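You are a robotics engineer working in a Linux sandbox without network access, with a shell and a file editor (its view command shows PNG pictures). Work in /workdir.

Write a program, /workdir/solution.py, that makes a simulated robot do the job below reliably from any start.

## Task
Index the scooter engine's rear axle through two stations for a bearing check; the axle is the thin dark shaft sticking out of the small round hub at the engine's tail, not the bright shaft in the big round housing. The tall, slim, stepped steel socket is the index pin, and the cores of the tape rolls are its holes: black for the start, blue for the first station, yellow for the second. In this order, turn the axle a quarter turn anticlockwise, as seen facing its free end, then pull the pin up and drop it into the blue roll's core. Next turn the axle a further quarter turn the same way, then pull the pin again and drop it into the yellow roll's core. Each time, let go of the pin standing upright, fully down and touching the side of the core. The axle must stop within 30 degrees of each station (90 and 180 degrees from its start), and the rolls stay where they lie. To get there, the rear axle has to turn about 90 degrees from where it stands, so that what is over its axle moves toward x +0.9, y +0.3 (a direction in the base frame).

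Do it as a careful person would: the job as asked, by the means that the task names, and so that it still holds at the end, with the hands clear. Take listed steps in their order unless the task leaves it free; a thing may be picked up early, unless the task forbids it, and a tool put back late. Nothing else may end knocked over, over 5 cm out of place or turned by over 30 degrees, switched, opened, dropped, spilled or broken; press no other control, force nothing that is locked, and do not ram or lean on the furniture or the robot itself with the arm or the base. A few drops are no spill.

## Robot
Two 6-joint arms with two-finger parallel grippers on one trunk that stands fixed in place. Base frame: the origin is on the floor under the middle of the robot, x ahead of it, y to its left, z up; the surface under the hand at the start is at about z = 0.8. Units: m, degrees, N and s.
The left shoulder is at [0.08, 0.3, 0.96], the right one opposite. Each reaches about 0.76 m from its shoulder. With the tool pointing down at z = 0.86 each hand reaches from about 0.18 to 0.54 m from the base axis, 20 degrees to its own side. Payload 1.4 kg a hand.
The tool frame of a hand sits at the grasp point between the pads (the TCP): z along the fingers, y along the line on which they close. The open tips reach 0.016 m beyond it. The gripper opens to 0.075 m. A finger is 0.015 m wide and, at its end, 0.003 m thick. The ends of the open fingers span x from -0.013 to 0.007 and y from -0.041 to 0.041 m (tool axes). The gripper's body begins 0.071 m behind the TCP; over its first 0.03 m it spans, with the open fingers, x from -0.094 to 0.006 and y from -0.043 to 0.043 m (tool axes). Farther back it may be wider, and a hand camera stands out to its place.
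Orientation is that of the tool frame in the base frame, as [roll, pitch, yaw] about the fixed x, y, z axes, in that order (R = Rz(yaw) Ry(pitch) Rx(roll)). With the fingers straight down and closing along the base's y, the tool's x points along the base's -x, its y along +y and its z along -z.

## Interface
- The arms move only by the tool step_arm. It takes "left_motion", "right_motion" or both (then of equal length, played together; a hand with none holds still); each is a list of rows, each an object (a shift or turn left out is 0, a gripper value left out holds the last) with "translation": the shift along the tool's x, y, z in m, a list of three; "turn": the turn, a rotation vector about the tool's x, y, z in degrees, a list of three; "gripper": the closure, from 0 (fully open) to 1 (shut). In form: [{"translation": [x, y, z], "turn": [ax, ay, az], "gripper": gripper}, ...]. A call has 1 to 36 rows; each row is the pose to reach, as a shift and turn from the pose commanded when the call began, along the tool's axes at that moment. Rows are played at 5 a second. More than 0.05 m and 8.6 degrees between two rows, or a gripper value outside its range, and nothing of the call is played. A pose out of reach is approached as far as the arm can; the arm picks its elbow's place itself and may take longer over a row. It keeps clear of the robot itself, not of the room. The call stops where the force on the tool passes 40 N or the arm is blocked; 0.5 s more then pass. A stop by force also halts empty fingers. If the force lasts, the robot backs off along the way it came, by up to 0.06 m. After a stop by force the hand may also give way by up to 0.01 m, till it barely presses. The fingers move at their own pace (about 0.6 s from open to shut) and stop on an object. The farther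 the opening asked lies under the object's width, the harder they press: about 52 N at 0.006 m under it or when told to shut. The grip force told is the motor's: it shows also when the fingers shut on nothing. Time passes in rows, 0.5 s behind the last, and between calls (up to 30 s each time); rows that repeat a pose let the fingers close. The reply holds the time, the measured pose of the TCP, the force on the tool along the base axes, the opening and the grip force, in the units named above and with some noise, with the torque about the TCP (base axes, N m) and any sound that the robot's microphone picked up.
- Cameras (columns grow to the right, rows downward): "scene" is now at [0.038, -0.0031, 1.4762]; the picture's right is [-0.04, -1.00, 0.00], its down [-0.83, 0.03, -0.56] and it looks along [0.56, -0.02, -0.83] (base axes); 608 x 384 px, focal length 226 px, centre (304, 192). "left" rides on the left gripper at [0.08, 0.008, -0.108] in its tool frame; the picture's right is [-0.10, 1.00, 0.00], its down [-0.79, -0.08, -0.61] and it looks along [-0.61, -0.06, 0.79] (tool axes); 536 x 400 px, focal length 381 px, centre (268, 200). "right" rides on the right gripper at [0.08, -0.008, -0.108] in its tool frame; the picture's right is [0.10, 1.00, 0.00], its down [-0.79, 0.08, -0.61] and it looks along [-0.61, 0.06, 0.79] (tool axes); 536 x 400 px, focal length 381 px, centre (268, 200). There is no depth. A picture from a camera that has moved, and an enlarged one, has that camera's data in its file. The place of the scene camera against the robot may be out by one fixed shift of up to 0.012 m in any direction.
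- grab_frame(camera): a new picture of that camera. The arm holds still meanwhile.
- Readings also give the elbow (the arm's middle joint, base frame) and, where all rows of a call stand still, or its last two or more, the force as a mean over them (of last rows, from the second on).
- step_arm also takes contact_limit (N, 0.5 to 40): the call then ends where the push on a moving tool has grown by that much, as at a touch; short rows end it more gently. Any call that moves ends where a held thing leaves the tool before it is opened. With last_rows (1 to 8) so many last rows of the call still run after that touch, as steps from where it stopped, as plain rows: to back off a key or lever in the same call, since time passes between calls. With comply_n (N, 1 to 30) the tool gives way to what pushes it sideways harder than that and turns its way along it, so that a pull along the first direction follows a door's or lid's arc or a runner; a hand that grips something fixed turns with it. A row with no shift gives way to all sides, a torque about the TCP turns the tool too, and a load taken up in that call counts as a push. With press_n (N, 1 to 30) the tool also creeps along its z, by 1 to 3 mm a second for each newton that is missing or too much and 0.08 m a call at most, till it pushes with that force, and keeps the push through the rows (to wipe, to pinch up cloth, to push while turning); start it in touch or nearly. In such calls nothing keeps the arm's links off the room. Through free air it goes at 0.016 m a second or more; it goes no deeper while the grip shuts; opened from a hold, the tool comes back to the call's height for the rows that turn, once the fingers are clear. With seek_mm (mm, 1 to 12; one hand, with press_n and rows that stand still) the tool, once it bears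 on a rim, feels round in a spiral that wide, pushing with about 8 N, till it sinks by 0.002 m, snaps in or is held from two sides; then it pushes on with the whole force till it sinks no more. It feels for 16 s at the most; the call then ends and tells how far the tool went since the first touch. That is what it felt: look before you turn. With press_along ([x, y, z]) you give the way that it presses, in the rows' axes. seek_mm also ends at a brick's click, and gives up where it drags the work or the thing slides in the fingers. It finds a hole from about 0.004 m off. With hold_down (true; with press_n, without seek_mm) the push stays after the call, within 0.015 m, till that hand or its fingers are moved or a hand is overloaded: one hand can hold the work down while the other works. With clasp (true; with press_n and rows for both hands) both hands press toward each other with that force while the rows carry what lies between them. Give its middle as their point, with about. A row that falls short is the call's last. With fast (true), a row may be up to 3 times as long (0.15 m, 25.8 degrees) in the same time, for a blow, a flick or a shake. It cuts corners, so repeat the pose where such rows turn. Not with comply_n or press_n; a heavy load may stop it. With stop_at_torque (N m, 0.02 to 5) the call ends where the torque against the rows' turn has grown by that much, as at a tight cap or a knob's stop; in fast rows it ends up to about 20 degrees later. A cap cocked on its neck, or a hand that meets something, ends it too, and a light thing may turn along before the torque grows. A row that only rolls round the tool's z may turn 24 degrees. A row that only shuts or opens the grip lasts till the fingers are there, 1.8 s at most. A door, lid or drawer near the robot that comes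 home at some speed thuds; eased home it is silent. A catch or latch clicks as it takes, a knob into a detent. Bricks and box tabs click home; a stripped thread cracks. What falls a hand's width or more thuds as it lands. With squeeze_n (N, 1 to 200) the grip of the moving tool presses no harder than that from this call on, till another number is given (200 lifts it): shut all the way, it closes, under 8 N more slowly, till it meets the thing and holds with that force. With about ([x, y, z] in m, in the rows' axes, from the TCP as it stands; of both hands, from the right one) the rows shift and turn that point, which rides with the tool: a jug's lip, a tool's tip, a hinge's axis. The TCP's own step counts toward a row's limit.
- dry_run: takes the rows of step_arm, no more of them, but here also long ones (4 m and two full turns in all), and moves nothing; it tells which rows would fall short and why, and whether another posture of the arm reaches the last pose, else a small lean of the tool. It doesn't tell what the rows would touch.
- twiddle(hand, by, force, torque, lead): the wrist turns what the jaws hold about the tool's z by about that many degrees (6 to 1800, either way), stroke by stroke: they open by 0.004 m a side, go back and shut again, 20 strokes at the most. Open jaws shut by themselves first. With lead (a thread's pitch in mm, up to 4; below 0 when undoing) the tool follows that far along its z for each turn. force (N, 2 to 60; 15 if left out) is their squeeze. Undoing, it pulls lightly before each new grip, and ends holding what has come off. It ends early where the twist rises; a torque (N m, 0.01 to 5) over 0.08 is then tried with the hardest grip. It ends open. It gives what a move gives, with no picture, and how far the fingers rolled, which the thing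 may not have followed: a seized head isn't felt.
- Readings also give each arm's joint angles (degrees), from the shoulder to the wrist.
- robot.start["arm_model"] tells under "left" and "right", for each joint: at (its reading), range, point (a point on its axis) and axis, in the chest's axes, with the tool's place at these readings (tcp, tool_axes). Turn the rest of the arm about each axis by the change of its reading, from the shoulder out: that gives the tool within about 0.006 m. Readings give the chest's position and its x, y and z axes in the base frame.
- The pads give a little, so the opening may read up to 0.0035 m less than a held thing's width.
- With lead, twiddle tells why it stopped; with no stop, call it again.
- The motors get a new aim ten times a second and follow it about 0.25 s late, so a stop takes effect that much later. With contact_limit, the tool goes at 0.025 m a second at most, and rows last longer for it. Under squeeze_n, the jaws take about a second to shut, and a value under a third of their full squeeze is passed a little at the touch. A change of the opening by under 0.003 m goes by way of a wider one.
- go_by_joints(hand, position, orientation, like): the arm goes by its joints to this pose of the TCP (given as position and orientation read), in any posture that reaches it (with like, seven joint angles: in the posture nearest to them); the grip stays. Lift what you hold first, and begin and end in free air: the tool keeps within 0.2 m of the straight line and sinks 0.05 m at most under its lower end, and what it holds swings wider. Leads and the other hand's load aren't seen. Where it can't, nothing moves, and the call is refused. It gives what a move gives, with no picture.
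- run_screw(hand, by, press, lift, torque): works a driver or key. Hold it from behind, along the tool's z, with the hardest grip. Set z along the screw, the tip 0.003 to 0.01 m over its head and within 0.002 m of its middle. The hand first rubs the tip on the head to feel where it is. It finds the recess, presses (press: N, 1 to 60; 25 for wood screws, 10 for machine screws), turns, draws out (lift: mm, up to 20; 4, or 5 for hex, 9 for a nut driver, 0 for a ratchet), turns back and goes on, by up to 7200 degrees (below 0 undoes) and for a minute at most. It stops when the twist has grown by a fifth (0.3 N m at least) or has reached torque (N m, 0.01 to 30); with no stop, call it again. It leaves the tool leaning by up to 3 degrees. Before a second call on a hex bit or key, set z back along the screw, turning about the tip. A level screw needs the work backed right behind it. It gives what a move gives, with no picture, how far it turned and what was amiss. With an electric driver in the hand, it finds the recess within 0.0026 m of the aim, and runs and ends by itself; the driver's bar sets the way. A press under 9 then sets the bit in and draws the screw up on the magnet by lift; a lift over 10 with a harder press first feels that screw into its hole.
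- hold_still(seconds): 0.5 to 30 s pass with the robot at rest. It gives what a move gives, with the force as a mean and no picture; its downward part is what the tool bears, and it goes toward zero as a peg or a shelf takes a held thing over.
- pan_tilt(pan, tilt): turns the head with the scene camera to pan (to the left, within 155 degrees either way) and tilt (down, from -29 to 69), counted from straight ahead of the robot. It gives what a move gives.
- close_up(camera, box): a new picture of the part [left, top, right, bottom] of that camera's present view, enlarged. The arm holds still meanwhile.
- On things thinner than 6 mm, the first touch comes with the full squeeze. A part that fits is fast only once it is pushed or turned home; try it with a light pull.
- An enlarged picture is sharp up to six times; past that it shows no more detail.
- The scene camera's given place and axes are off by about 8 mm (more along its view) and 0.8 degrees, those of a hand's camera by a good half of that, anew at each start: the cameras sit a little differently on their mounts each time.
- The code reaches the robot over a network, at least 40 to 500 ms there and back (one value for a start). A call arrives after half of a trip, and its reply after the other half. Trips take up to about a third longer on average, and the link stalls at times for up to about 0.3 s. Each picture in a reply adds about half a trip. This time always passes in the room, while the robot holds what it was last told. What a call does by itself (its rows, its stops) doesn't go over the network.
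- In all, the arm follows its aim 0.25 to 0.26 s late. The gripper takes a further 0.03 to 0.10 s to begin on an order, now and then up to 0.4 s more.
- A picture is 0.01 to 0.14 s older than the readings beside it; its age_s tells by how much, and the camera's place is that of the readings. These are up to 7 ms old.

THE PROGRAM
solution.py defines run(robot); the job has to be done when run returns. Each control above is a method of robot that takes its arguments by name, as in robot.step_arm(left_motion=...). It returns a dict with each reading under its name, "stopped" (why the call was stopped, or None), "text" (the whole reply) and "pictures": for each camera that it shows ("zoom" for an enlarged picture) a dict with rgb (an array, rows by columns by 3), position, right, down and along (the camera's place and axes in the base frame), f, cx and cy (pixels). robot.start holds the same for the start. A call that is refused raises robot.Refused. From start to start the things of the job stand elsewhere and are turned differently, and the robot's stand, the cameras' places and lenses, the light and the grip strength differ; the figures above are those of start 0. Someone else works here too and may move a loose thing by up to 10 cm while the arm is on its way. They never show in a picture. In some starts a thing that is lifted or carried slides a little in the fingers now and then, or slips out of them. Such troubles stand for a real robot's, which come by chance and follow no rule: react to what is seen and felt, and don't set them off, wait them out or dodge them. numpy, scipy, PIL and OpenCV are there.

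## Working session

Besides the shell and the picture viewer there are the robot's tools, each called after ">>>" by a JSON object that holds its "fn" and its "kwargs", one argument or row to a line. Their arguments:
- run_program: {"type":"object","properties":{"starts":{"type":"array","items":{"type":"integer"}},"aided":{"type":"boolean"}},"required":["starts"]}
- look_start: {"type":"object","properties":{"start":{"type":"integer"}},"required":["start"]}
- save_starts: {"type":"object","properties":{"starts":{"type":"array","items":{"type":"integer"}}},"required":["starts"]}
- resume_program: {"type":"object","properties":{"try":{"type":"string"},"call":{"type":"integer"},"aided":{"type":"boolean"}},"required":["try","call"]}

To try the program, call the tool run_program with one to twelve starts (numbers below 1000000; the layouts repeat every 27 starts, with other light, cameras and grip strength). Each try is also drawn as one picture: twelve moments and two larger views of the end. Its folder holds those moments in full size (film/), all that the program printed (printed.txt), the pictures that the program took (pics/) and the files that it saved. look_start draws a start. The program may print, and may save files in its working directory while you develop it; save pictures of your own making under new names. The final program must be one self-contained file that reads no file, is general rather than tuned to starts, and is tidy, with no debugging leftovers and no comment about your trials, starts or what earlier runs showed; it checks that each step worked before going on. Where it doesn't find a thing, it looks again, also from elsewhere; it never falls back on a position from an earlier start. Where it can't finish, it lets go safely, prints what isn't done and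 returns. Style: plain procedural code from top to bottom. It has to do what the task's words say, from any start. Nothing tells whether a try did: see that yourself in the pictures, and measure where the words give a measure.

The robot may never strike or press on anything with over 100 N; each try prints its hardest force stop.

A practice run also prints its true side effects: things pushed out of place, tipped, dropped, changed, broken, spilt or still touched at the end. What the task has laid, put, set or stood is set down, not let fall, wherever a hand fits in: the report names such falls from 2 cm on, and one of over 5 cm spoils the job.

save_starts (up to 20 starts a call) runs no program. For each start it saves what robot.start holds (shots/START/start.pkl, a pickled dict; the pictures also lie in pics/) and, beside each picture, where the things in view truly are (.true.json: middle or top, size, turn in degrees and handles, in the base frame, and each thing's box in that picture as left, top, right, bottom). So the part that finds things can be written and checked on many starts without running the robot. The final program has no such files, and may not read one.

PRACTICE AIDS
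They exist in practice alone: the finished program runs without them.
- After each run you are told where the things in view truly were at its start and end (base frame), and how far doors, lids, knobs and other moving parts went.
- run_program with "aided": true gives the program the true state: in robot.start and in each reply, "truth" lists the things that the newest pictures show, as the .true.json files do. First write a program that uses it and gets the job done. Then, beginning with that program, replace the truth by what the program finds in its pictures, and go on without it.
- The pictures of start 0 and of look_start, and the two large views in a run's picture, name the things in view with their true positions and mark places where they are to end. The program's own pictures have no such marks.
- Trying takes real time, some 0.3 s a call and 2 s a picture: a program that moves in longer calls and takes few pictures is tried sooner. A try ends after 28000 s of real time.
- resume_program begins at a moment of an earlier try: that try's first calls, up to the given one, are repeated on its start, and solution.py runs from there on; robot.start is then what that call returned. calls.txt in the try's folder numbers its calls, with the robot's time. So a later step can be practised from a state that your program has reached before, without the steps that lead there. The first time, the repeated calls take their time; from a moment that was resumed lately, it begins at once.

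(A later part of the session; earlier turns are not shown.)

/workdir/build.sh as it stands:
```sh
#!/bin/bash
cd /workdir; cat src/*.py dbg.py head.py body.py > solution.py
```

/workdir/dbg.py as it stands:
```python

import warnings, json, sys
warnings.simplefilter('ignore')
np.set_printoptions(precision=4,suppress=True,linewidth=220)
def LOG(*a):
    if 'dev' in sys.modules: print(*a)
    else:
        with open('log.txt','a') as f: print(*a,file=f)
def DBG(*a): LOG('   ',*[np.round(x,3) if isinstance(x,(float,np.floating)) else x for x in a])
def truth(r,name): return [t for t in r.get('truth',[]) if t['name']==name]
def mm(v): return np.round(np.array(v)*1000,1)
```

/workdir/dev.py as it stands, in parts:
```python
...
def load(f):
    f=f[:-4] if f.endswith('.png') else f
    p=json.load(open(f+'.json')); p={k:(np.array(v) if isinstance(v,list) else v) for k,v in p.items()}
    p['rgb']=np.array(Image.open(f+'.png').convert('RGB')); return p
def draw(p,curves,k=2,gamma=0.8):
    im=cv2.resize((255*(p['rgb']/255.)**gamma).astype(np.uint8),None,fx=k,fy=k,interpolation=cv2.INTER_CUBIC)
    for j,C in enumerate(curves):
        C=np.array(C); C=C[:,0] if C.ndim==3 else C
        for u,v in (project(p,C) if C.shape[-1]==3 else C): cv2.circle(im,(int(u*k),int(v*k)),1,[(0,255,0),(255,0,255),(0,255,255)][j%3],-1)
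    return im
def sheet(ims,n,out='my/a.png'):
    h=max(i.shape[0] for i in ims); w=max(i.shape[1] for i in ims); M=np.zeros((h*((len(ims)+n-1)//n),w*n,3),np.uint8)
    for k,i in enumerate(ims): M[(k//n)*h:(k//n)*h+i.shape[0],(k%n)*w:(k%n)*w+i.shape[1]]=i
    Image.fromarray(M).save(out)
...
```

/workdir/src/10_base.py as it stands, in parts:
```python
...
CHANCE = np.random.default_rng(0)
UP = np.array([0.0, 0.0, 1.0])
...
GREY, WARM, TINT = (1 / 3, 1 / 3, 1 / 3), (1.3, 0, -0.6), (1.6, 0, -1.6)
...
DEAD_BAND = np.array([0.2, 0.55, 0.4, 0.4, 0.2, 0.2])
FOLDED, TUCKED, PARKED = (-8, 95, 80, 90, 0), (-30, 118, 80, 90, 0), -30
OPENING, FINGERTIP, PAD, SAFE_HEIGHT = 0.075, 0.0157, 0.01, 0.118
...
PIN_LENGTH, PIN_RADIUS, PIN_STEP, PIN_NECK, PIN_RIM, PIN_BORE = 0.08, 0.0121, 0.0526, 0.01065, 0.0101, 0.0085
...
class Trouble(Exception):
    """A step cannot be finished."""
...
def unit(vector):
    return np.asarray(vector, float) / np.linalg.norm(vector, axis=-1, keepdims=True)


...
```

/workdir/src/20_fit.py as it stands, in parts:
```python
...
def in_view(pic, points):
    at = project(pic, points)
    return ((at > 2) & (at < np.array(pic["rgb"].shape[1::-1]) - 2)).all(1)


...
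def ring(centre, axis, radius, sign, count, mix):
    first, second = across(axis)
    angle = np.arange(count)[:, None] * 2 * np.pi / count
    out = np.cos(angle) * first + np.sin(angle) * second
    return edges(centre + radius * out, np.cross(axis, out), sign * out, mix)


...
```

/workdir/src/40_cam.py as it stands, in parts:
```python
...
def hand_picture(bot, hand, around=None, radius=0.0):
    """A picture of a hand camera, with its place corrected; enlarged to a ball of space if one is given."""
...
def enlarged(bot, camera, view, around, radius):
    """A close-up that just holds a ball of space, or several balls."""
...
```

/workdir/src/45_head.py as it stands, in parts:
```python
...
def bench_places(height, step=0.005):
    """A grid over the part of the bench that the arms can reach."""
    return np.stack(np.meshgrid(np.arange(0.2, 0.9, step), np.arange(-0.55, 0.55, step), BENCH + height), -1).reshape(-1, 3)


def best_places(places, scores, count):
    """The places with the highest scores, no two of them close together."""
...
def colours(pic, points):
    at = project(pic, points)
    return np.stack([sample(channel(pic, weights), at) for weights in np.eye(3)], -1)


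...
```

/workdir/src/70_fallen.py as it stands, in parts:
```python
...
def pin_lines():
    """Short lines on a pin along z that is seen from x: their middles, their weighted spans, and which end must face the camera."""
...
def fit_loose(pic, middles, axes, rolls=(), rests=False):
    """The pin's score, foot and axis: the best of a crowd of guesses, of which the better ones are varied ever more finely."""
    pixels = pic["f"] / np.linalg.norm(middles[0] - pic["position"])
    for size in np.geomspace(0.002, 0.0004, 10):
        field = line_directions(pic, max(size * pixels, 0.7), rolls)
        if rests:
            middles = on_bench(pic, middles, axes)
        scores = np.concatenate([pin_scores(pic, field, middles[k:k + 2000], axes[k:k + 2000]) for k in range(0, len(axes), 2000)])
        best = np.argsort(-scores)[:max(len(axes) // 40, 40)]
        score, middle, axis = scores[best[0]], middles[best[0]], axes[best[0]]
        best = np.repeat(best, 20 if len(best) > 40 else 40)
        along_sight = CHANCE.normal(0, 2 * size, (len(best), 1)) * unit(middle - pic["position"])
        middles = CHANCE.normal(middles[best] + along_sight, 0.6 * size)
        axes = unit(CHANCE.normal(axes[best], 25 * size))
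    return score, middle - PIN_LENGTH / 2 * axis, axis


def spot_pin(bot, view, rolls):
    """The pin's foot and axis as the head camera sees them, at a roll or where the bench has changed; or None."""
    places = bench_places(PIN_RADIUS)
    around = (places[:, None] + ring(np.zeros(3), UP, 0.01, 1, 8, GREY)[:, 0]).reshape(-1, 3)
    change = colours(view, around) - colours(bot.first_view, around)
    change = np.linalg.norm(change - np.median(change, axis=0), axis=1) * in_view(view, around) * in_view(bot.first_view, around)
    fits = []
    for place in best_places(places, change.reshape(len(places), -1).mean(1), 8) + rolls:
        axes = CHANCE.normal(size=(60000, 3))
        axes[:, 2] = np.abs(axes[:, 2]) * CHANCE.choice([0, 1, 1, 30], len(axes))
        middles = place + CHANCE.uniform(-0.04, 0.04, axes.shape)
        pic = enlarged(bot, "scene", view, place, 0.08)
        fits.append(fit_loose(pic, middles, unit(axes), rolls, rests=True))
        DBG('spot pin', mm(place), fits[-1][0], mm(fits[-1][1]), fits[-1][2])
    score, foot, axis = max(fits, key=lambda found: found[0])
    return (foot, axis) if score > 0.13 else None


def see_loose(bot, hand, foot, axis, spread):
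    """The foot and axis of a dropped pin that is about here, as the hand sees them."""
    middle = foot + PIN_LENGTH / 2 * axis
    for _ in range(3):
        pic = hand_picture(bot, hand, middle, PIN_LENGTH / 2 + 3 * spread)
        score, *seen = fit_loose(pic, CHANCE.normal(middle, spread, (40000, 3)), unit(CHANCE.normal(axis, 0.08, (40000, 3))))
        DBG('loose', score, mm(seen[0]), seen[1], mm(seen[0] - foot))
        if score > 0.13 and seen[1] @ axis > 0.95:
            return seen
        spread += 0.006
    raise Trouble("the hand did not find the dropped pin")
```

```bash
cd /workdir; cat > lg2.sh <<'EOF'
#!/bin/bash
grep -v -E "^    (roll|pin held|hub|spot (black|blue|yellow|hub)|line|calib) |nudge|^carried" $1/log.txt | sed -E 's/ None ANG [-0-9.]+//; s/  +/ /g; s/\[ /[/g; s/np.float64//g; s/\[\[.*\]\]$//; s/([0-9]\.[0-9]{3})[0-9]+/\1/g' | cut -c1-190
EOF
chmod +x lg2.sh; ./lg2.sh runs/026_start113
```

```text
 spot pin [440. 100. 812.1] 0.077 [410.3 87.4 806.3] [-0.523 0.028 0.851]
 spot pin [415. -15. 812.1] 0.197 [423.4 1.1 814.3] [0.471 -0.881 -0.027]
 spot pin [440. -60. 812.1] 0.198 [423.6 0.9 812.9] [0.473 -0.880 -0.010]
 spot pin [390. 95. 812.1] 0.073 [410.1 86.9 806.3] [-0.517 0.039 0.854]
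 spot pin [280. 470. 812.1] 0.128 [251.9 454.5 810. ] [0.723 0.400 0.562]
 spot pin [275. 520. 812.1] 0.18 [304.9 519.9 811.8] [-0.820 0.523 0.229]
 spot pin [215. 545. 812.1] 0.148 [166.7 461.1 810.5] [-0.024 0.867 0.496]
 spot pin [325. 505. 812.1] 0.158 [292.4 509.7 810.8] [0.807 0.376 0.453]
 spot pin [408.6 92.3 819. ] 0.072 [409.6 86.7 806.2] [-0.509 0.037 0.859]
 spot pin [364.2 -17.6 819. ] 0.069 [365.1 -11.8 805.4] [-0.424 -0.144 0.894 ]
 spot pin [298.5 -129.1 819. ] 0.074 [303.3 -124.4 805.4] [-0.445 0.026 0.894]
 found [423.6 0.9 812.9] [0.473 -0.880 -0.010] [[408.6 92.3 819. ]
 [364.2 -17.6 819. ]
 [298.5 -129.1 819. ]]
found t 63.8 off [0. 0. 0.] [0. 0. 0.] F [-1.3, -1.8, -0.5] gap 0.075 0.0 [0.435, -0.026, 0.812] 90 
 plan namespace(hand='right', azimuth=(118.283), tilt=32, lean=(-90.583), height=0.066, end_azimuth=(144.608), end_lean=0, room=(33.632)) [417.5 -77.6 812.5]
 loose 0.2 [418.5 8. 812. ] [0.464 -0.885 0.011] [-5.1 7.1 -0.9]
near t 129.4 off [-3.3 -1.3 -4.1] [0.8 0.6 -0.3] F [-2.1, -0.3, -0.2] gap 0.044 0.1 [0.435, -0.026, 0.812] 90 
 loose 0.199 [410.7 19.2 808.2] [0.477 -0.877 -0.045] [-7.8 11.2 -3.8]
near t 137.1 off [-3.7 -6.4 -14.9] [2.1 0. -0.2] F [-2.9, -4.5, 4.6] gap 0.044 0.0 [0.435, -0.026, 0.812] 90 
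closed t 140.1 off [-3.6 -2. -14.8] [1.1 0.2 0.4] F [-5.0, -3.6, 3.5] gap 0.023 59.8 [0.433, -0.027, 0.812] 90 
righted t 150.6 off [-2.4 -1. -0.4] [-0.2 -1.7 0.3] F [-1.0, -1.2, 1.0] gap 0.023 59.6 [0.401, -0.058, 0.869] 2 
lower 895.7 894.2 [-0.5, -0.9, 0.1]
lower 892.2 891.2 [-0.4, -0.4, 0.8]
lower 888.7 887.2 [0.7, -0.4, 1.2]
lower 885.2 882.6 [-1.9, -4.5, 1.6]
lower 881.7 879.8 [-1.0, -0.3, 1.8]
lower 878.2 877.6 [0.3, 1.1, -0.3]
lower 874.7 873.3 [0.4, -0.6, 0.7]
lower 871.2 869.7 [-0.2, 0.5, 0.8]
lower 867.7 868.7 [0.5, 2.9, 0.1]
lower 864.2 868.2 [-0.7, -0.4, 2.3]
lower 860.7 868.0 [-0.3, -2.2, 3.9]
open t 166.3 off [0.3 0.5 -0.9] [-0.2 -0.2 0. ] F [-0.1, -0.6, 0.6] gap 0.075 0.2 [0.4, -0.055, 0.84] 0 
 spot pin [405. -65. 812.1] 0.236 [408. -63. 800.] [0.002 0.000 1. ]
 spot pin [440. 100. 812.1] 0.074 [410.1 87.4 806.3] [-0.516 0.025 0.856 ]
 spot pin [455. -75. 812.1] 0.231 [416.1 -64.3 801.3] [-0.102 0.018 0.994]
 spot pin [390. 90. 812.1] 0.059 [412.2 104.2 807.2] [-0.49 -0.344 0.800]
 spot pin [350. -545. 812.1] 0.152 [292.1 -528. 806.3] [0.514 0.078 0.854 ]
 spot pin [310. -505. 812.1] 0.153 [291.8 -527.5 806.4] [0.525 0.063 0.848]
 spot pin [280. 470. 812.1] 0.139 [284.1 464.6 811.5] [-0.562 0.762 0.32 ]
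 spot pin [265. -480. 812.1] 0.115 [274.1 -499.8 810. ] [0.758 -0.330 0.561]
 spot pin [408.6 92.3 819. ] 0.071 [410.3 86.8 806.4] [-0.524 0.050 0.850]
 spot pin [364.2 -17.6 819. ] 0.236 [406.8 -63. 800.2] [0.014 0.003 0.999]
 spot pin [298.5 -129.1 819. ] 0.077 [303.3 -124.7 805.5] [-0.450 0.029 0.892]
 found [406.8 -63. 800.2] [0.014 0.003 0.999] [[408.6 92.3 819. ]
 [364.2 -17.6 819. ]
 [298.5 -129.1 819. ]]
found t 175.2 off [0.3 0.2 0.2] [0.1 0.2 0. ] F [-0.5, -0.5, -0.1] gap 0.075 0.0 [0.4, -0.055, 0.84] 0 
 move left 20 44.058 68.935
hover t 221.9 off [3. -6.3 -4.3] [0.6 -0.2 0.1] F [-5.9, 5.7, -1.1] gap 0.075 0.0 [0.4, -0.055, 0.84] 0 
 loose 0.288 [402.6 -51.9 797.9] [0.03 -0.018 0.999] [-4.8 11. -2.1]
 loose 0.292 [403.6 -52.7 797.5] [0.039 -0.037 0.998] [1. -0.9 -0.5]
 loose 0.261 [401.3 -55.4 800.7] [0.006 0.035 0.999] [-2.3 -2.7 3.2]
 loose 0.271 [402.9 -55.8 797. ] [0.04 -0.050 0.997] [1.6 -0.4 -3.6]
 loose 0.259 [400.4 -55.5 800.8] [-0.003 0.024 0.999] [-2.4 0.3 3.8]
 loose 0.277 [402.6 -54.2 800.1] [0.013 0.016 0.999] [2.2 1.3 -0.7]
 loose 0.263 [402.4 -55.1 796.8] [0.058 -0.031 0.997] [-0.2 -0.9 -3.3]
closed t 253.5 off [-3.4 -6.2 -6.2] [0.4 -1.2 0.4] F [-2.5, 2.6, 1.1] gap 0.023 60.2 [0.4, -0.055, 0.84] 0 
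held t 256.5 FOOT [3.2 -0.7 41.3] lean [-0.7 -0.05] rim 3.0 hold [14.4 0. 47.7] [-23.3 -0. ]
held t 264.3 FOOT [-1.1 2. 37.3] lean [-0.33 -0.1 ] rim 2.3 hold [14.4 -0. 47.7] [-23.3 0. ]
held t 265.8 FOOT [1.3 1. 28.9] lean [-0.31 -0.01] rim 1.5 hold [14.7 -0. 48.2] [-23.3 -0. ]
held t 267.4 FOOT [0.4 -0. 22.8] lean [-0.25 0.1 ] rim 0.3 hold [14.5 -0. 48. ] [-23.3 0. ]
held t 268.9 FOOT [-0.2 0.1 13.7] lean [0.01 -0.21] rim 0.2 hold [14.7 -0.4 48.2] [-23.3 -0. ]
held t 270.5 FOOT [-0.4 -0.5 5. ] lean [0.19 -0.03] rim 0.6 hold [14.7 -0.4 48.2] [-23.3 -0. ]
held t 272.0 FOOT [0.3 4.9 3.7] lean [0.12 -0.26] rim 4.8 hold [14.7 -0. 48.2] [-23.3 0. ]
held t 273.5 FOOT [-0.1 5.2 1.8] lean [-0.12 0.23] rim 5.3 hold [14.1 0.8 47.2] [-23.3 0. ]
held t 275.1 FOOT [0.3 4.7 -0.5] lean [-0.27 0.1 ] rim 4.8 hold [14.2 -0. 47.2] [-23.3 0. ]
down t 275.1 off [-0. -3.4 -5.3] [0.3 -0.1 -0.5] F [-2.5, 3.0, 0.6] gap 0.023 60.5 [0.358, -0.003, 0.841] 3 
open t 279.9 off [0.8 -2.5 -0.1] [0.5 0.1 -0.1] F [0.6, 1.4, -1.1] gap 0.074 0.0 [0.359, -0.005, 0.84] 0 
 pin standing 0 0.662 [359.9 -4.9 798.7] [1.1 -0.2]
stands t 279.9 FOOT [-0.9 4.6 0. ] lean [0. 0.] rim 4.7
 pin standing 0 0.622 [360.1 -4.1 799.2] [1. -0.3]
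stands t 282.4 FOOT [-0.7 4.7 0. ] lean [-0. 0.] rim 4.8
 pin standing 0 0.507 [360.2 -4.6 798.8] [1. -0.3]
stands t 284.3 FOOT [-0.7 4.7 0. ] lean [0. -0.] rim 4.7
 play 0.4 gap 64.8 clear 3.2 tip 10.6
pushed t 291.0 off [-1.9 -3.7 -4.8] [0.6 -0.6 0.2] F [-3.1, 2.6, 1.4] gap 0.075 0.1 [0.359, -0.005, 0.84] 0 
 pin standing 0 0.446 [360.4 -4.7 798.9] [1.2 -0.4]
stands t 291.0 FOOT [-0.3 5.2 0. ] lean [0. 0.] rim 5.2
```

View /workdir/runs/026_start113/film.png

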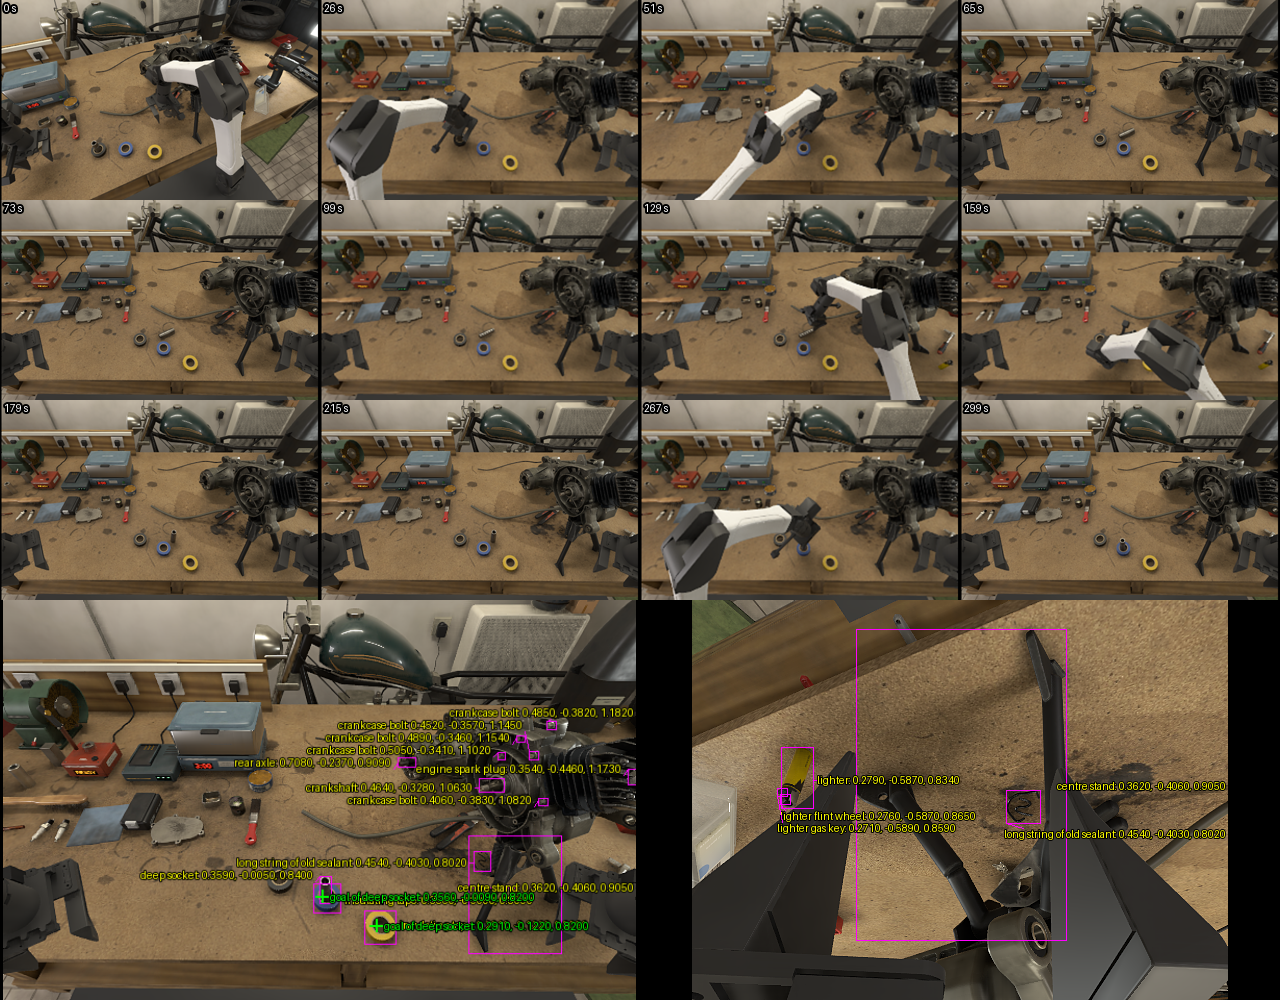

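```bash
cd /workdir; ls runs/026_start113/pics | grep png | tr '\n' ' '; grep calib runs/026_start113/log.txt
cat > t41.py <<'EOF'
from dev import *
def lines(pic,m,a):
    side=unit(np.cross(a,pic['position']-m)); P,D,E=pin_lines(); return (m+P@np.array([np.cross(side,a),side,a]))[(E==0)|(E*((pic['position']-m)@a)>0.04)]
if __name__=='__main__':
  fs=[f for f in sorted(glob.glob('runs/026_start113/pics/*.png')) if json.load(open(f[:-4]+'.json'))['position'][2]<1.2 and ('zoom' in f)]
  ims=[]
  for f,foot,a in zip(fs,([418.5,8,812],[410.7,19.2,808.2],[402.6,-51.9,797.9],[401.3,-55.4,800.7]),([0.464,-0.885,0.011],[0.477,-0.877,-0.045],[0.03,-0.018,1],[0,0,1])):
    pic=load(f); a=unit(a); m=np.array(foot)/1000+0.04*a
    for k in range(4):
        s,ft,b=fit_loose(pic,CHANCE.normal(m,0.008,(40000,3)),unit(CHANCE.normal(a,0.08,(40000,3)))); print(f[-12:],round(s,3),mm(ft),b.round(3),mm(np.linalg.norm(ft+0.04*b-pic['position'])))
    ims.append(draw(pic,[lines(pic,ft+0.04*b,b)],1.5 and 2)[::1,::1])
  sheet([cv2.resize(i,None,fx=0.7,fy=0.7,interpolation=cv2.INTER_AREA) for i in ims],2)
EOF
python t41.py
```

```text
057_scene.png 058_left.png 059_right.png 060_scene.png 061_zoom.png 062_scene.png 063_zoom.png 064_zoom.png 065_scene.png 066_zoom.png 067_scene.png 068_zoom.png 069_scene.png 070_zoom.png 071_zoom.png 072_zoom.png 074_zoom.png 075_zoom.png 077_zoom.png 078_zoom.png 080_zoom.png 081_zoom.png 083_zoom.png 084_zoom.png 088_right.png 092_zoom.png 097_right.png 098_zoom.png 104_right.png 109_scene.png 127_scene.png 128_zoom.png 129_zoom.png 130_scene.png 131_zoom.png 132_scene.png 133_zoom.png 134_scene.png 135_zoom.png 136_zoom.png 137_zoom.png 138_zoom.png 139_zoom.png 141_zoom.png 142_zoom.png 143_zoom.png 144_zoom.png 146_zoom.png 147_zoom.png 148_scene.png 149_zoom.png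 151_zoom.png 153_zoom.png 156_zoom.png 159_zoom.png 163_zoom.png 166_zoom.png 169_zoom.png 174_zoom.png 176_zoom.png 178_zoom.png 180_zoom.png 181_left.png 183_zoom.png 185_zoom.png 188_zoom.png 190_zoom.png 192_zoom.png 194_zoom.png 196_zoom.png 198_zoom.png 201_zoom.png 205_zoom.png 207_zoom.png 210_zoom.png 214_scene.png     calib right None [ 0.3 -1.  -3.3] 0.776
    calib right 0 [-0.1 -0.6 -3.3] 0.934
    calib left None [  3.4  -3.9 -12.9] 0.974
092_zoom.png 0.204 [419.    8.4 814.9] [ 0.463 -0.886  0.021] 227.0
092_zoom.png 0.2 [419.2   8.1 815.3] [ 0.462 -0.887  0.021] 226.4
092_zoom.png 0.2 [419.3   8.7 814.4] [ 0.458 -0.889  0.013] 227.7
092_zoom.png 0.2 [419.2   8.3 815.4] [ 0.462 -0.886  0.018] 226.5
098_zoom.png 0.202 [414.6  13.5 812.7] [ 0.471 -0.882 -0.01 ] 187.4
098_zoom.png 0.203 [412.8  16.3 811.3] [ 0.478 -0.877 -0.04 ] 191.6
098_zoom.png 0.202 [411.9  18.3 810.6] [ 0.476 -0.878 -0.045] 193.9
098_zoom.png 0.204 [412.4  16.9 811.3] [ 0.481 -0.876 -0.042] 192.3
151_zoom.png 0.292 [395.  -49.4 808.5] [ 0.032 -0.018  0.999] 213.6
151_zoom.png 0.29 [395.9 -49.7 807.9] [ 0.022 -0.023  1.   ] 214.5
151_zoom.png 0.289 [395.1 -48.7 809.3] [ 0.021 -0.021  1.   ] 212.6
151_zoom.png 0.292 [395.9 -49.7 807.8] [ 0.024 -0.024  0.999] 214.6
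153_zoom.png 0.292 [394.9 -50.  808.7] [ 0.045 -0.034  0.998] 175.3
153_zoom.png 0.296 [395.3 -50.1 809. ] [ 0.035 -0.028  0.999] 175.0
153_zoom.png 0.292 [395.2 -50.1 808.9] [ 0.039 -0.03   0.999] 175.1
153_zoom.png 0.295 [395.2 -49.8 808.8] [ 0.038 -0.036  0.999] 175.1
```

View /workdir/my/a.png

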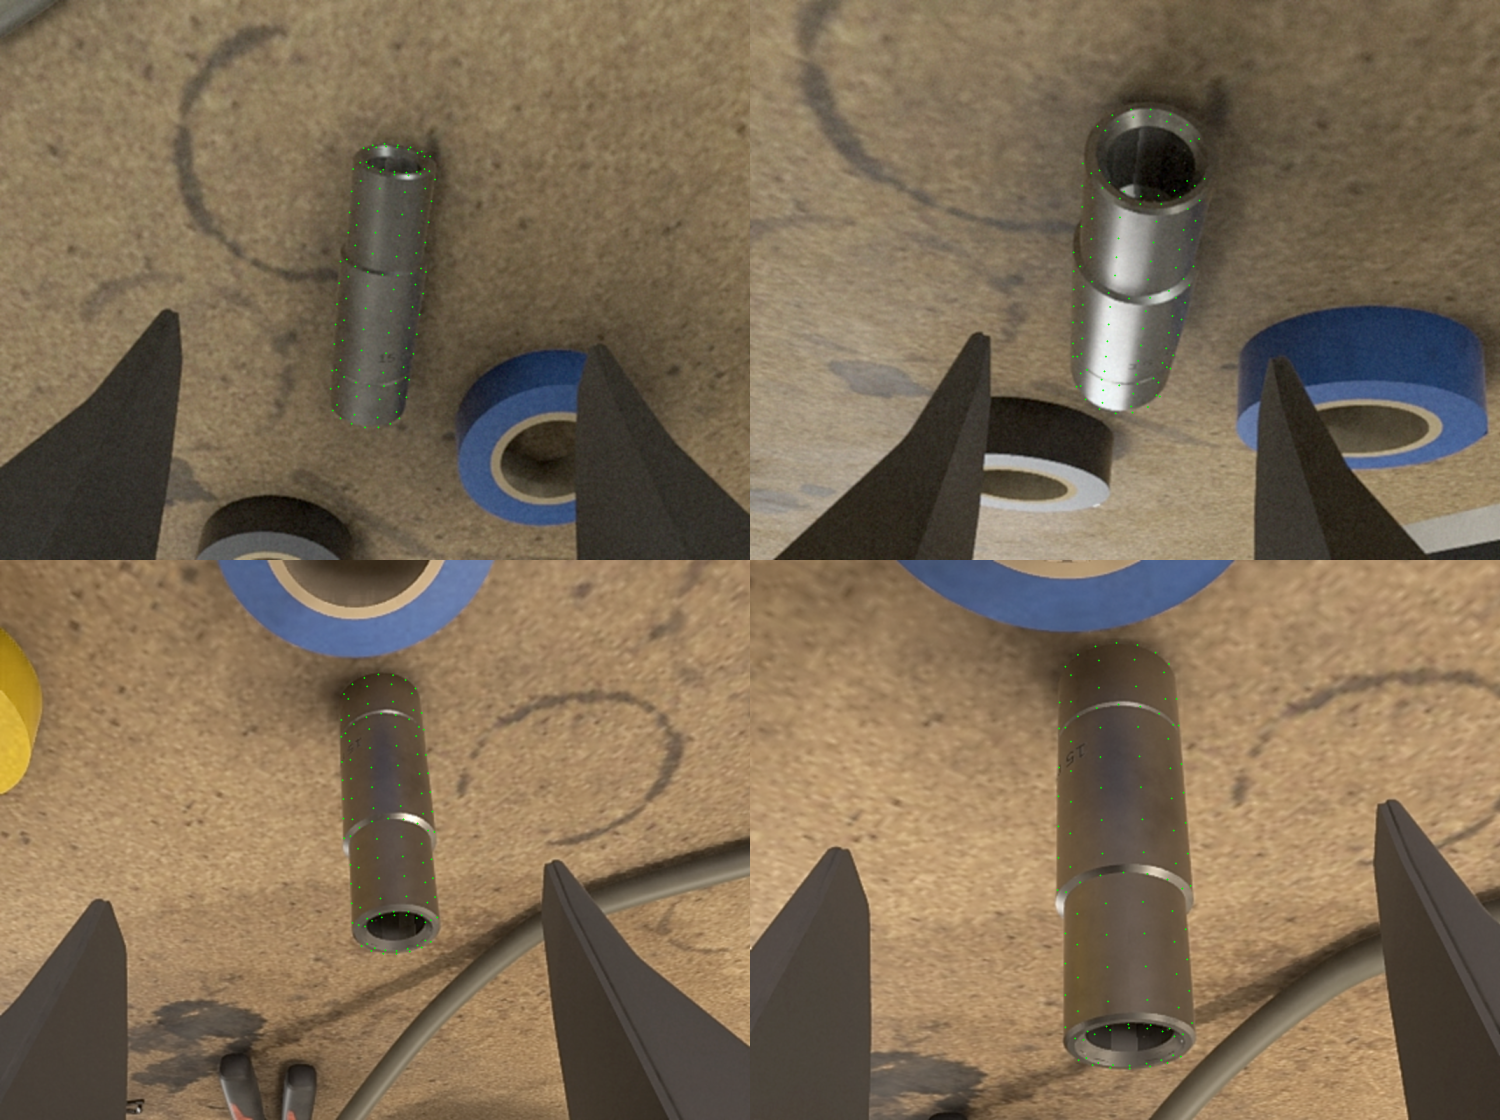

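```bash
cd /workdir; python - <<'EOF'
s=open('src/70_fallen.py').read()
a=s.index('def spot_pin'); s=s[:a]+'''def spot_pin(bot, view, rolls):
    """The pin's foot and axis as the head camera sees them, at a roll or where the bench has changed; or None."""
    places = bench_places(PIN_RADIUS)
    places = places[(np.abs(places[:, 1]) < BETWEEN_HANDS) & in_view(view, places) & in_view(bot.first_view, places)]
    around = places[:, None] + ring(np.zeros(3), UP, 0.01, 1, 8, GREY)[:, 0]
    change = colours(view, around) - colours(bot.first_view, around)
    change = np.linalg.norm(change - np.median(change, axis=(0, 1)), axis=-1).mean(1)
    fits = []
    for place in best_places(places, change, 5) + rolls:
        axes = CHANCE.normal(size=(60000, 3))
        axes[:, 2] = np.abs(axes[:, 2]) * CHANCE.choice([0, 1, 1, 30], len(axes))
        middles = place + CHANCE.uniform(-0.04, 0.04, axes.shape)
        fits.append(fit_loose(enlarged(bot, "scene", view, place, 0.08), middles, unit(axes), rolls, rests=True))
        DBG('spot pin', mm(place), change[np.linalg.norm(places - place, axis=1).argmin()], fits[-1][0], mm(fits[-1][1]), fits[-1][2])
    score, middle, axis = max(fits, key=lambda found: found[0])
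    return (middle - PIN_LENGTH / 2 * axis, axis) if score > 0.12 else None


def see_loose(bot, hand, foot, axis, spread):
    """The foot and axis of a dropped pin that is about here, as the hand sees them.

    One picture shows distance and lean poorly, so the smaller the spread, the less of the change in them is believed.
    """
    middle = foot + PIN_LENGTH / 2 * axis
    for spread in spread + np.array([0, 0.006, 0.012]):
        pic = hand_picture(bot, hand, middle, PIN_LENGTH / 2 + 3 * spread)
        score, seen, seen_axis = fit_loose(pic, CHANCE.normal(middle, spread, (40000, 3)), unit(CHANCE.normal(axis, 0.08, (40000, 3))))
        DBG('loose', score, mm(seen), seen_axis, mm(seen - middle))
        if score > 0.12 and seen_axis @ axis > 0.95:
            sight, doubt = unit(seen - pic["position"]), max(1 - spread / 0.013, 0)
            axis = unit(seen_axis + doubt * (axis - seen_axis))
            return seen + doubt * ((middle - seen) @ sight) * sight - PIN_LENGTH / 2 * axis, axis
    raise Trouble("the hand did not find the dropped pin")


'''
s=s.replace("The pin's score, foot and axis: the best","The pin's score, middle and axis: the best").replace("    return score, middle - PIN_LENGTH / 2 * axis, axis\n\n\ndef spot_pin","    return score, middle, axis\n\n\ndef spot_pin")
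open('src/70_fallen.py','w').write(s)
s=open('src/10_base.py').read()
s=s.replace("FOLDED, TUCKED, PARKED = (-8, 95, 80, 90, 0), (-30, 118, 80, 90, 0), -30","FOLDED, TUCKED, PARKED, BETWEEN_HANDS = (-8, 95, 80, 90, 0), (-30, 118, 80, 90, 0), -30, 0.39")
open('src/10_base.py','w').write(s)
EOF
./build.sh; grep -n "return score" src/70_fallen.py
```

```text
70:    return score, middle, axis
```

>>> {"fn": "resume_program", "kwargs": {
  "try": "024_start115",
  "call": 46,
  "aided": true
}}

```text
start 115: the program ran to its end; ended at 216 s after 115 calls; force stops 0; side effects: none; picture: runs/027_start115/film.png
truly, at the start (base frame, m): rear axle middle [0.708, -0.137, 0.909], turned to 0.0 degrees (shut 0.0, open 360.0); deep socket middle [0.4, 0.2, 0.84], turned -90.0 degrees; insulating tape middle [0.362, 0.073, 0.809], turned 34.0 degrees; insulating tape middle [0.304, -0.049, 0.809], turned -174.0 degrees; lighter flint wheel middle [0.276, -0.487, 0.865], turned to -0.0 degrees (shut 0.0, open 360.0); lighter gas key middle [0.271, -0.489, 0.859], slid to -0.0 (shut 0.0, open 0.003); lighter middle [0.279, -0.487, 0.834], turned -165.0 degrees; engine spark plug middle [0.354, -0.346, 1.173], turned to 0.0 degrees (shut 0.0, open 360.0); centre stand middle [0.362, -0.306, 0.905], turned to -0.0 degrees (shut 85.0, open 0.0); crankcase bolt middle [0.406, -0.283, 1.082], turned -161.0 degrees; insulating tape middle [0.4, 0.2, 0.809], turned -90.0 degrees; clear box lid middle [0.331, -0.653, 0.854], turned to 69.0 degrees (shut 0.0, open 170.0); ratchet middle [0.388, -0.572, 0.811], turned 129.0 degrees; crankcase bolt middle [0.452, -0.257, 1.145], turned -161.0 degrees; clear plastic box middle [0.313, -0.67, 0.811], turned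 132.0 degrees; crankshaft middle [0.464, -0.228, 1.063], turned to 0.0 degrees (shut 0.0, open 360.0)
truly, at the end (base frame, m): rear axle middle [0.708, -0.137, 0.909], turned to 0.0 degrees (shut 0.0, open 360.0); deep socket middle [0.37, 0.073, 0.84], turned 155.0 degrees; insulating tape middle [0.369, 0.068, 0.809], turned 35.0 degrees; insulating tape middle [0.304, -0.049, 0.809], turned -174.0 degrees; lighter flint wheel middle [0.276, -0.487, 0.865], turned to -0.0 degrees (shut 0.0, open 360.0); lighter gas key middle [0.271, -0.489, 0.859], slid to -0.0 (shut 0.0, open 0.003); centre stand middle [0.362, -0.306, 0.905], turned to -0.0 degrees (shut 85.0, open 0.0); lighter middle [0.279, -0.487, 0.834], turned -165.0 degrees; engine spark plug middle [0.354, -0.346, 1.173], turned to 0.0 degrees (shut 0.0, open 360.0); crankcase bolt middle [0.406, -0.283, 1.082], turned -161.0 degrees; crankshaft middle [0.464, -0.228, 1.063], turned to 0.0 degrees (shut 0.0, open 360.0); crankcase bolt middle [0.452, -0.257, 1.145], turned -161.0 degrees; insulating tape middle [0.396, 0.201, 0.809], turned -90.0 degrees; long string of old sealant middle [0.454, -0.303, 0.802]; ratchet middle [0.388, -0.572, 0.811], turned 129.0 degrees; short string of old sealant middle [0.461, -0.298, 0.802]
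truly, parts that move: rear axle turns from 0 (shut) to 360 (open) degrees: 0 at the start, 0 to 0 on the way, 0 at the end; lighter flint wheel turns from 0 (shut) to 360 (open) degrees: -0 at the start, -0 to -0 on the way, -0 at the end; lighter gas key slides from 0 (shut) to 3 (open) mm: -0 at the start, -0 to -0 on the way, -0 at the end; engine spark plug turns from 0 (shut) to 360 (open) degrees: 0 at the start, 0 to 0 on the way, 0 at the end; centre stand turns from 85 (shut) to 0 (open) degrees: -0 at the start, -0 to -0 on the way, -0 at the end; clear box lid turns from 0 (shut) to 170 (open) degrees: 69 at the start, 69 to 69 on the way, 69 at the end; crankshaft turns from 0 (shut) to 360 (open) degrees: 0 at the start, 0 to 0 on the way, 0 at the end; ratchet reversing lever turns from -25 (shut) to 25 (open) degrees: 25 at the start, 25 to 25 on the way, 25 at the end
52.5
```

>>> {"fn": "resume_program", "kwargs": {
  "try": "024_start114",
  "call": 46,
  "aided": true
}}

```text
start 114: the program ran to its end; ended at 151 s after 42 calls; force stops 0; side effects: insulating tape was pushed out of place; picture: runs/028_start114/film.png
truly, at the start (base frame, m): rear axle middle [0.708, -0.237, 0.909], turned to 0.0 degrees (shut 0.0, open 360.0); deep socket middle [0.4, 0.1, 0.84], turned -90.0 degrees; insulating tape middle [0.424, -0.008, 0.809], turned 52.0 degrees; insulating tape middle [0.286, -0.144, 0.809], turned -137.0 degrees; grey hose middle [0.534, -0.158, 0.844]; centre stand middle [0.362, -0.406, 0.905], turned to -0.0 degrees (shut 85.0, open 0.0); gearbox cover middle [0.547, 0.389, 0.807], turned -86.0 degrees; long string of old sealant middle [0.454, -0.403, 0.802]; insulating tape middle [0.4, 0.1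, 0.809], turned -90.0 degrees; grease brush middle [0.58, 0.19, 0.808], turned 2.0 degrees; water pump pliers middle [0.581, -0.384, 0.809], turned -90.0 degrees; piston middle [0.62, 0.24, 0.823], turned -70.0 degrees; pliers handle middle [0.578, -0.368, 0.81], turned to -0.0 degrees (shut -3.0, open 28.0); battery pack latch middle [0.545, 0.5, 0.831], turned to -0.0 degrees (shut 0.0, open 14.0); carburettor float bowl middle [0.65, 0.32, 0.813], turned -78.0 degrees; crankcase bolt middle [0.505, -0.341, 1.102], turned -161.0 degrees
truly, at the end (base frame, m): rear axle middle [0.708, -0.237, 0.909], turned to 0.0 degrees (shut 0.0, open 360.0); deep socket middle [0.418, 0.025, 0.812], turned 97.0 degrees; insulating tape middle [0.427, -0.017, 0.809], turned 51.0 degrees; insulating tape middle [0.286, -0.144, 0.809], turned -137.0 degrees; centre stand middle [0.362, -0.406, 0.905], turned to -0.0 degrees (shut 85.0, open 0.0); crankcase bolt middle [0.406, -0.383, 1.082], turned -161.0 degrees; engine spark plug middle [0.354, -0.446, 1.173], turned to 0.0 degrees (shut 0.0, open 360.0); lighter flint wheel middle [0.276, -0.587, 0.865], turned to -0.0 degrees (shut 0.0, open 360.0); lighter gas key middle [0.271, -0.589, 0.859], slid to -0.0 (shut 0.0, open 0.003); crankshaft middle [0.464, -0.328, 1.063], turned to 0.0 degrees (shut 0.0, open 360.0); crankcase bolt middle [0.452, -0.357, 1.145], turned -161.0 degrees; lighter middle [0.279, -0.587, 0.834], turned -165.0 degrees; long string of old sealant middle [0.454, -0.403, 0.802]; crankcase bolt middle [0.485, -0.382, 1.182], turned -161.0 degrees; short string of old sealant middle [0.461, -0.398, 0.802]; scooter engine middle [0.581, -0.426, 1.034], turned -161.0 degrees
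truly, parts that move: rear axle turns from 0 (shut) to 360 (open) degrees: 0 at the start, 0 to 0 on the way, 0 at the end; centre stand turns from 85 (shut) to 0 (open) degrees: -0 at the start, -0 to -0 on the way, -0 at the end; pliers handle turns from -3 (shut) to 28 (open) degrees: -0 at the start, -0 to -0 on the way, -0 at the end; battery pack latch turns from 0 (shut) to 14 (open) degrees: -0 at the start, -0 to -0 on the way, -0 at the end; engine spark plug turns from 0 (shut) to 360 (open) degrees: 0 at the start, 0 to 0 on the way, 0 at the end; crankshaft turns from 0 (shut) to 360 (open) degrees: 0 at the start, 0 to 0 on the way, 0 at the end; lighter flint wheel turns from 0 (shut) to 360 (open) degrees: -0 at the start, -0 to -0 on the way, -0 at the end; lighter gas key slides from 0 (shut) to 3 (open) mm: -0 at the start, -0 to -0 on the way, -0 at the end
65.3
TROUBLE the fingers did not get hold of the pin
```

>>> {"fn": "resume_program", "kwargs": {
  "try": "024_start112",
  "call": 47,
  "aided": true
}}

```text
start 112: the program ran to its end; ended at 275 s after 107 calls; force stops 0; side effects: none; picture: runs/029_start112/film.png
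truly, at the start (base frame, m): rear axle middle [0.758, -0.387, 0.909], turned to 0.0 degrees (shut 0.0, open 360.0); deep socket middle [0.45, -0.05, 0.84], turned -90.0 degrees; insulating tape middle [0.353, -0.15, 0.809], turned 175.0 degrees; insulating tape middle [0.376, -0.257, 0.809], turned -133.0 degrees; grey hose middle [0.584, -0.308, 0.844]; battery pack latch middle [0.595, 0.35, 0.831], turned to -0.0 degrees (shut 0.0, open 14.0); gearbox cover middle [0.597, 0.239, 0.807], turned -86.0 degrees; centre stand middle [0.412, -0.556, 0.905], turned to -0.0 degrees (shut 85.0, open 0.0); battery pack middle [0.65, 0.35, 0.822], turned -90.0 degrees; insulating tape middle [0.45, -0.05, 0.809], turned -90.0 degrees; crankshaft middle [0.514, -0.478, 1.063], turned to 0.0 degrees (shut 0.0, open 360.0); blue rag middle [0.616, 0.458, 0.803], its own corners [[0.544, 0.514, 0.803], [0.564, 0.386, 0.803], [0.69, 0.402, 0.805], [0.671, 0.53, 0.804]], 100% lying open; water pump pliers middle [0.631, -0.534, 0.809], turned -90.0 degrees; pliers handle middle [0.628, -0.518, 0.81], turned to -0.0 degrees (shut -3.0, open 28.0); new spark plug middle [0.59, 0.547, 0.81], turned -82.0 degrees; carburettor float bowl middle [0.7, 0.17, 0.813], turned -78.0 degrees
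truly, at the end (base frame, m): rear axle middle [0.758, -0.387, 0.909], turned to 0.0 degrees (shut 0.0, open 360.0); deep socket middle [0.359, -0.138, 0.84], turned -152.0 degrees; insulating tape middle [0.364, -0.141, 0.809], turned 168.0 degrees; insulating tape middle [0.378, -0.268, 0.809], turned -128.0 degrees; centre stand middle [0.412, -0.556, 0.905], turned to -0.0 degrees (shut 85.0, open 0.0); crankcase bolt middle [0.456, -0.533, 1.082], turned -161.0 degrees; crankshaft middle [0.514, -0.478, 1.063], turned to 0.0 degrees (shut 0.0, open 360.0); crankcase bolt middle [0.502, -0.507, 1.145], turned -161.0 degrees; crankcase bolt middle [0.555, -0.491, 1.102], turned -161.0 degrees; crankcase bolt middle [0.539, -0.496, 1.154], turned -161.0 degrees; lighter flint wheel middle [0.326, -0.737, 0.865], turned to -0.0 degrees (shut 0.0, open 360.0); lighter gas key middle [0.321, -0.739, 0.859], slid to -0.0 (shut 0.0, open 0.003); crankcase bolt middle [0.535, -0.532, 1.182], turned -161.0 degrees; long string of old sealant middle [0.504, -0.553, 0.802]; short string of old sealant middle [0.511, -0.548, 0.802]; lighter middle [0.329, -0.737, 0.834], turned -165.0 degrees
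truly, parts that move: rear axle turns from 0 (shut) to 360 (open) degrees: 0 at the start, 0 to 0 on the way, 0 at the end; battery pack latch turns from 0 (shut) to 14 (open) degrees: -0 at the start, -0 to -0 on the way, -0 at the end; centre stand turns from 85 (shut) to 0 (open) degrees: -0 at the start, -0 to -0 on the way, -0 at the end; crankshaft turns from 0 (shut) to 360 (open) degrees: 0 at the start, 0 to 0 on the way, 0 at the end; pliers handle turns from -3 (shut) to 28 (open) degrees: -0 at the start, -0 to -0 on the way, -0 at the end; engine spark plug turns from 0 (shut) to 360 (open) degrees: 0 at the start, 0 to 0 on the way, 0 at the end; lighter flint wheel turns from 0 (shut) to 360 (open) degrees: -0 at the start, -0 to -0 on the way, -0 at the end; lighter gas key slides from 0 (shut) to 3 (open) mm: -0 at the start, -0 to -0 on the way, -0 at the end
70.5
```

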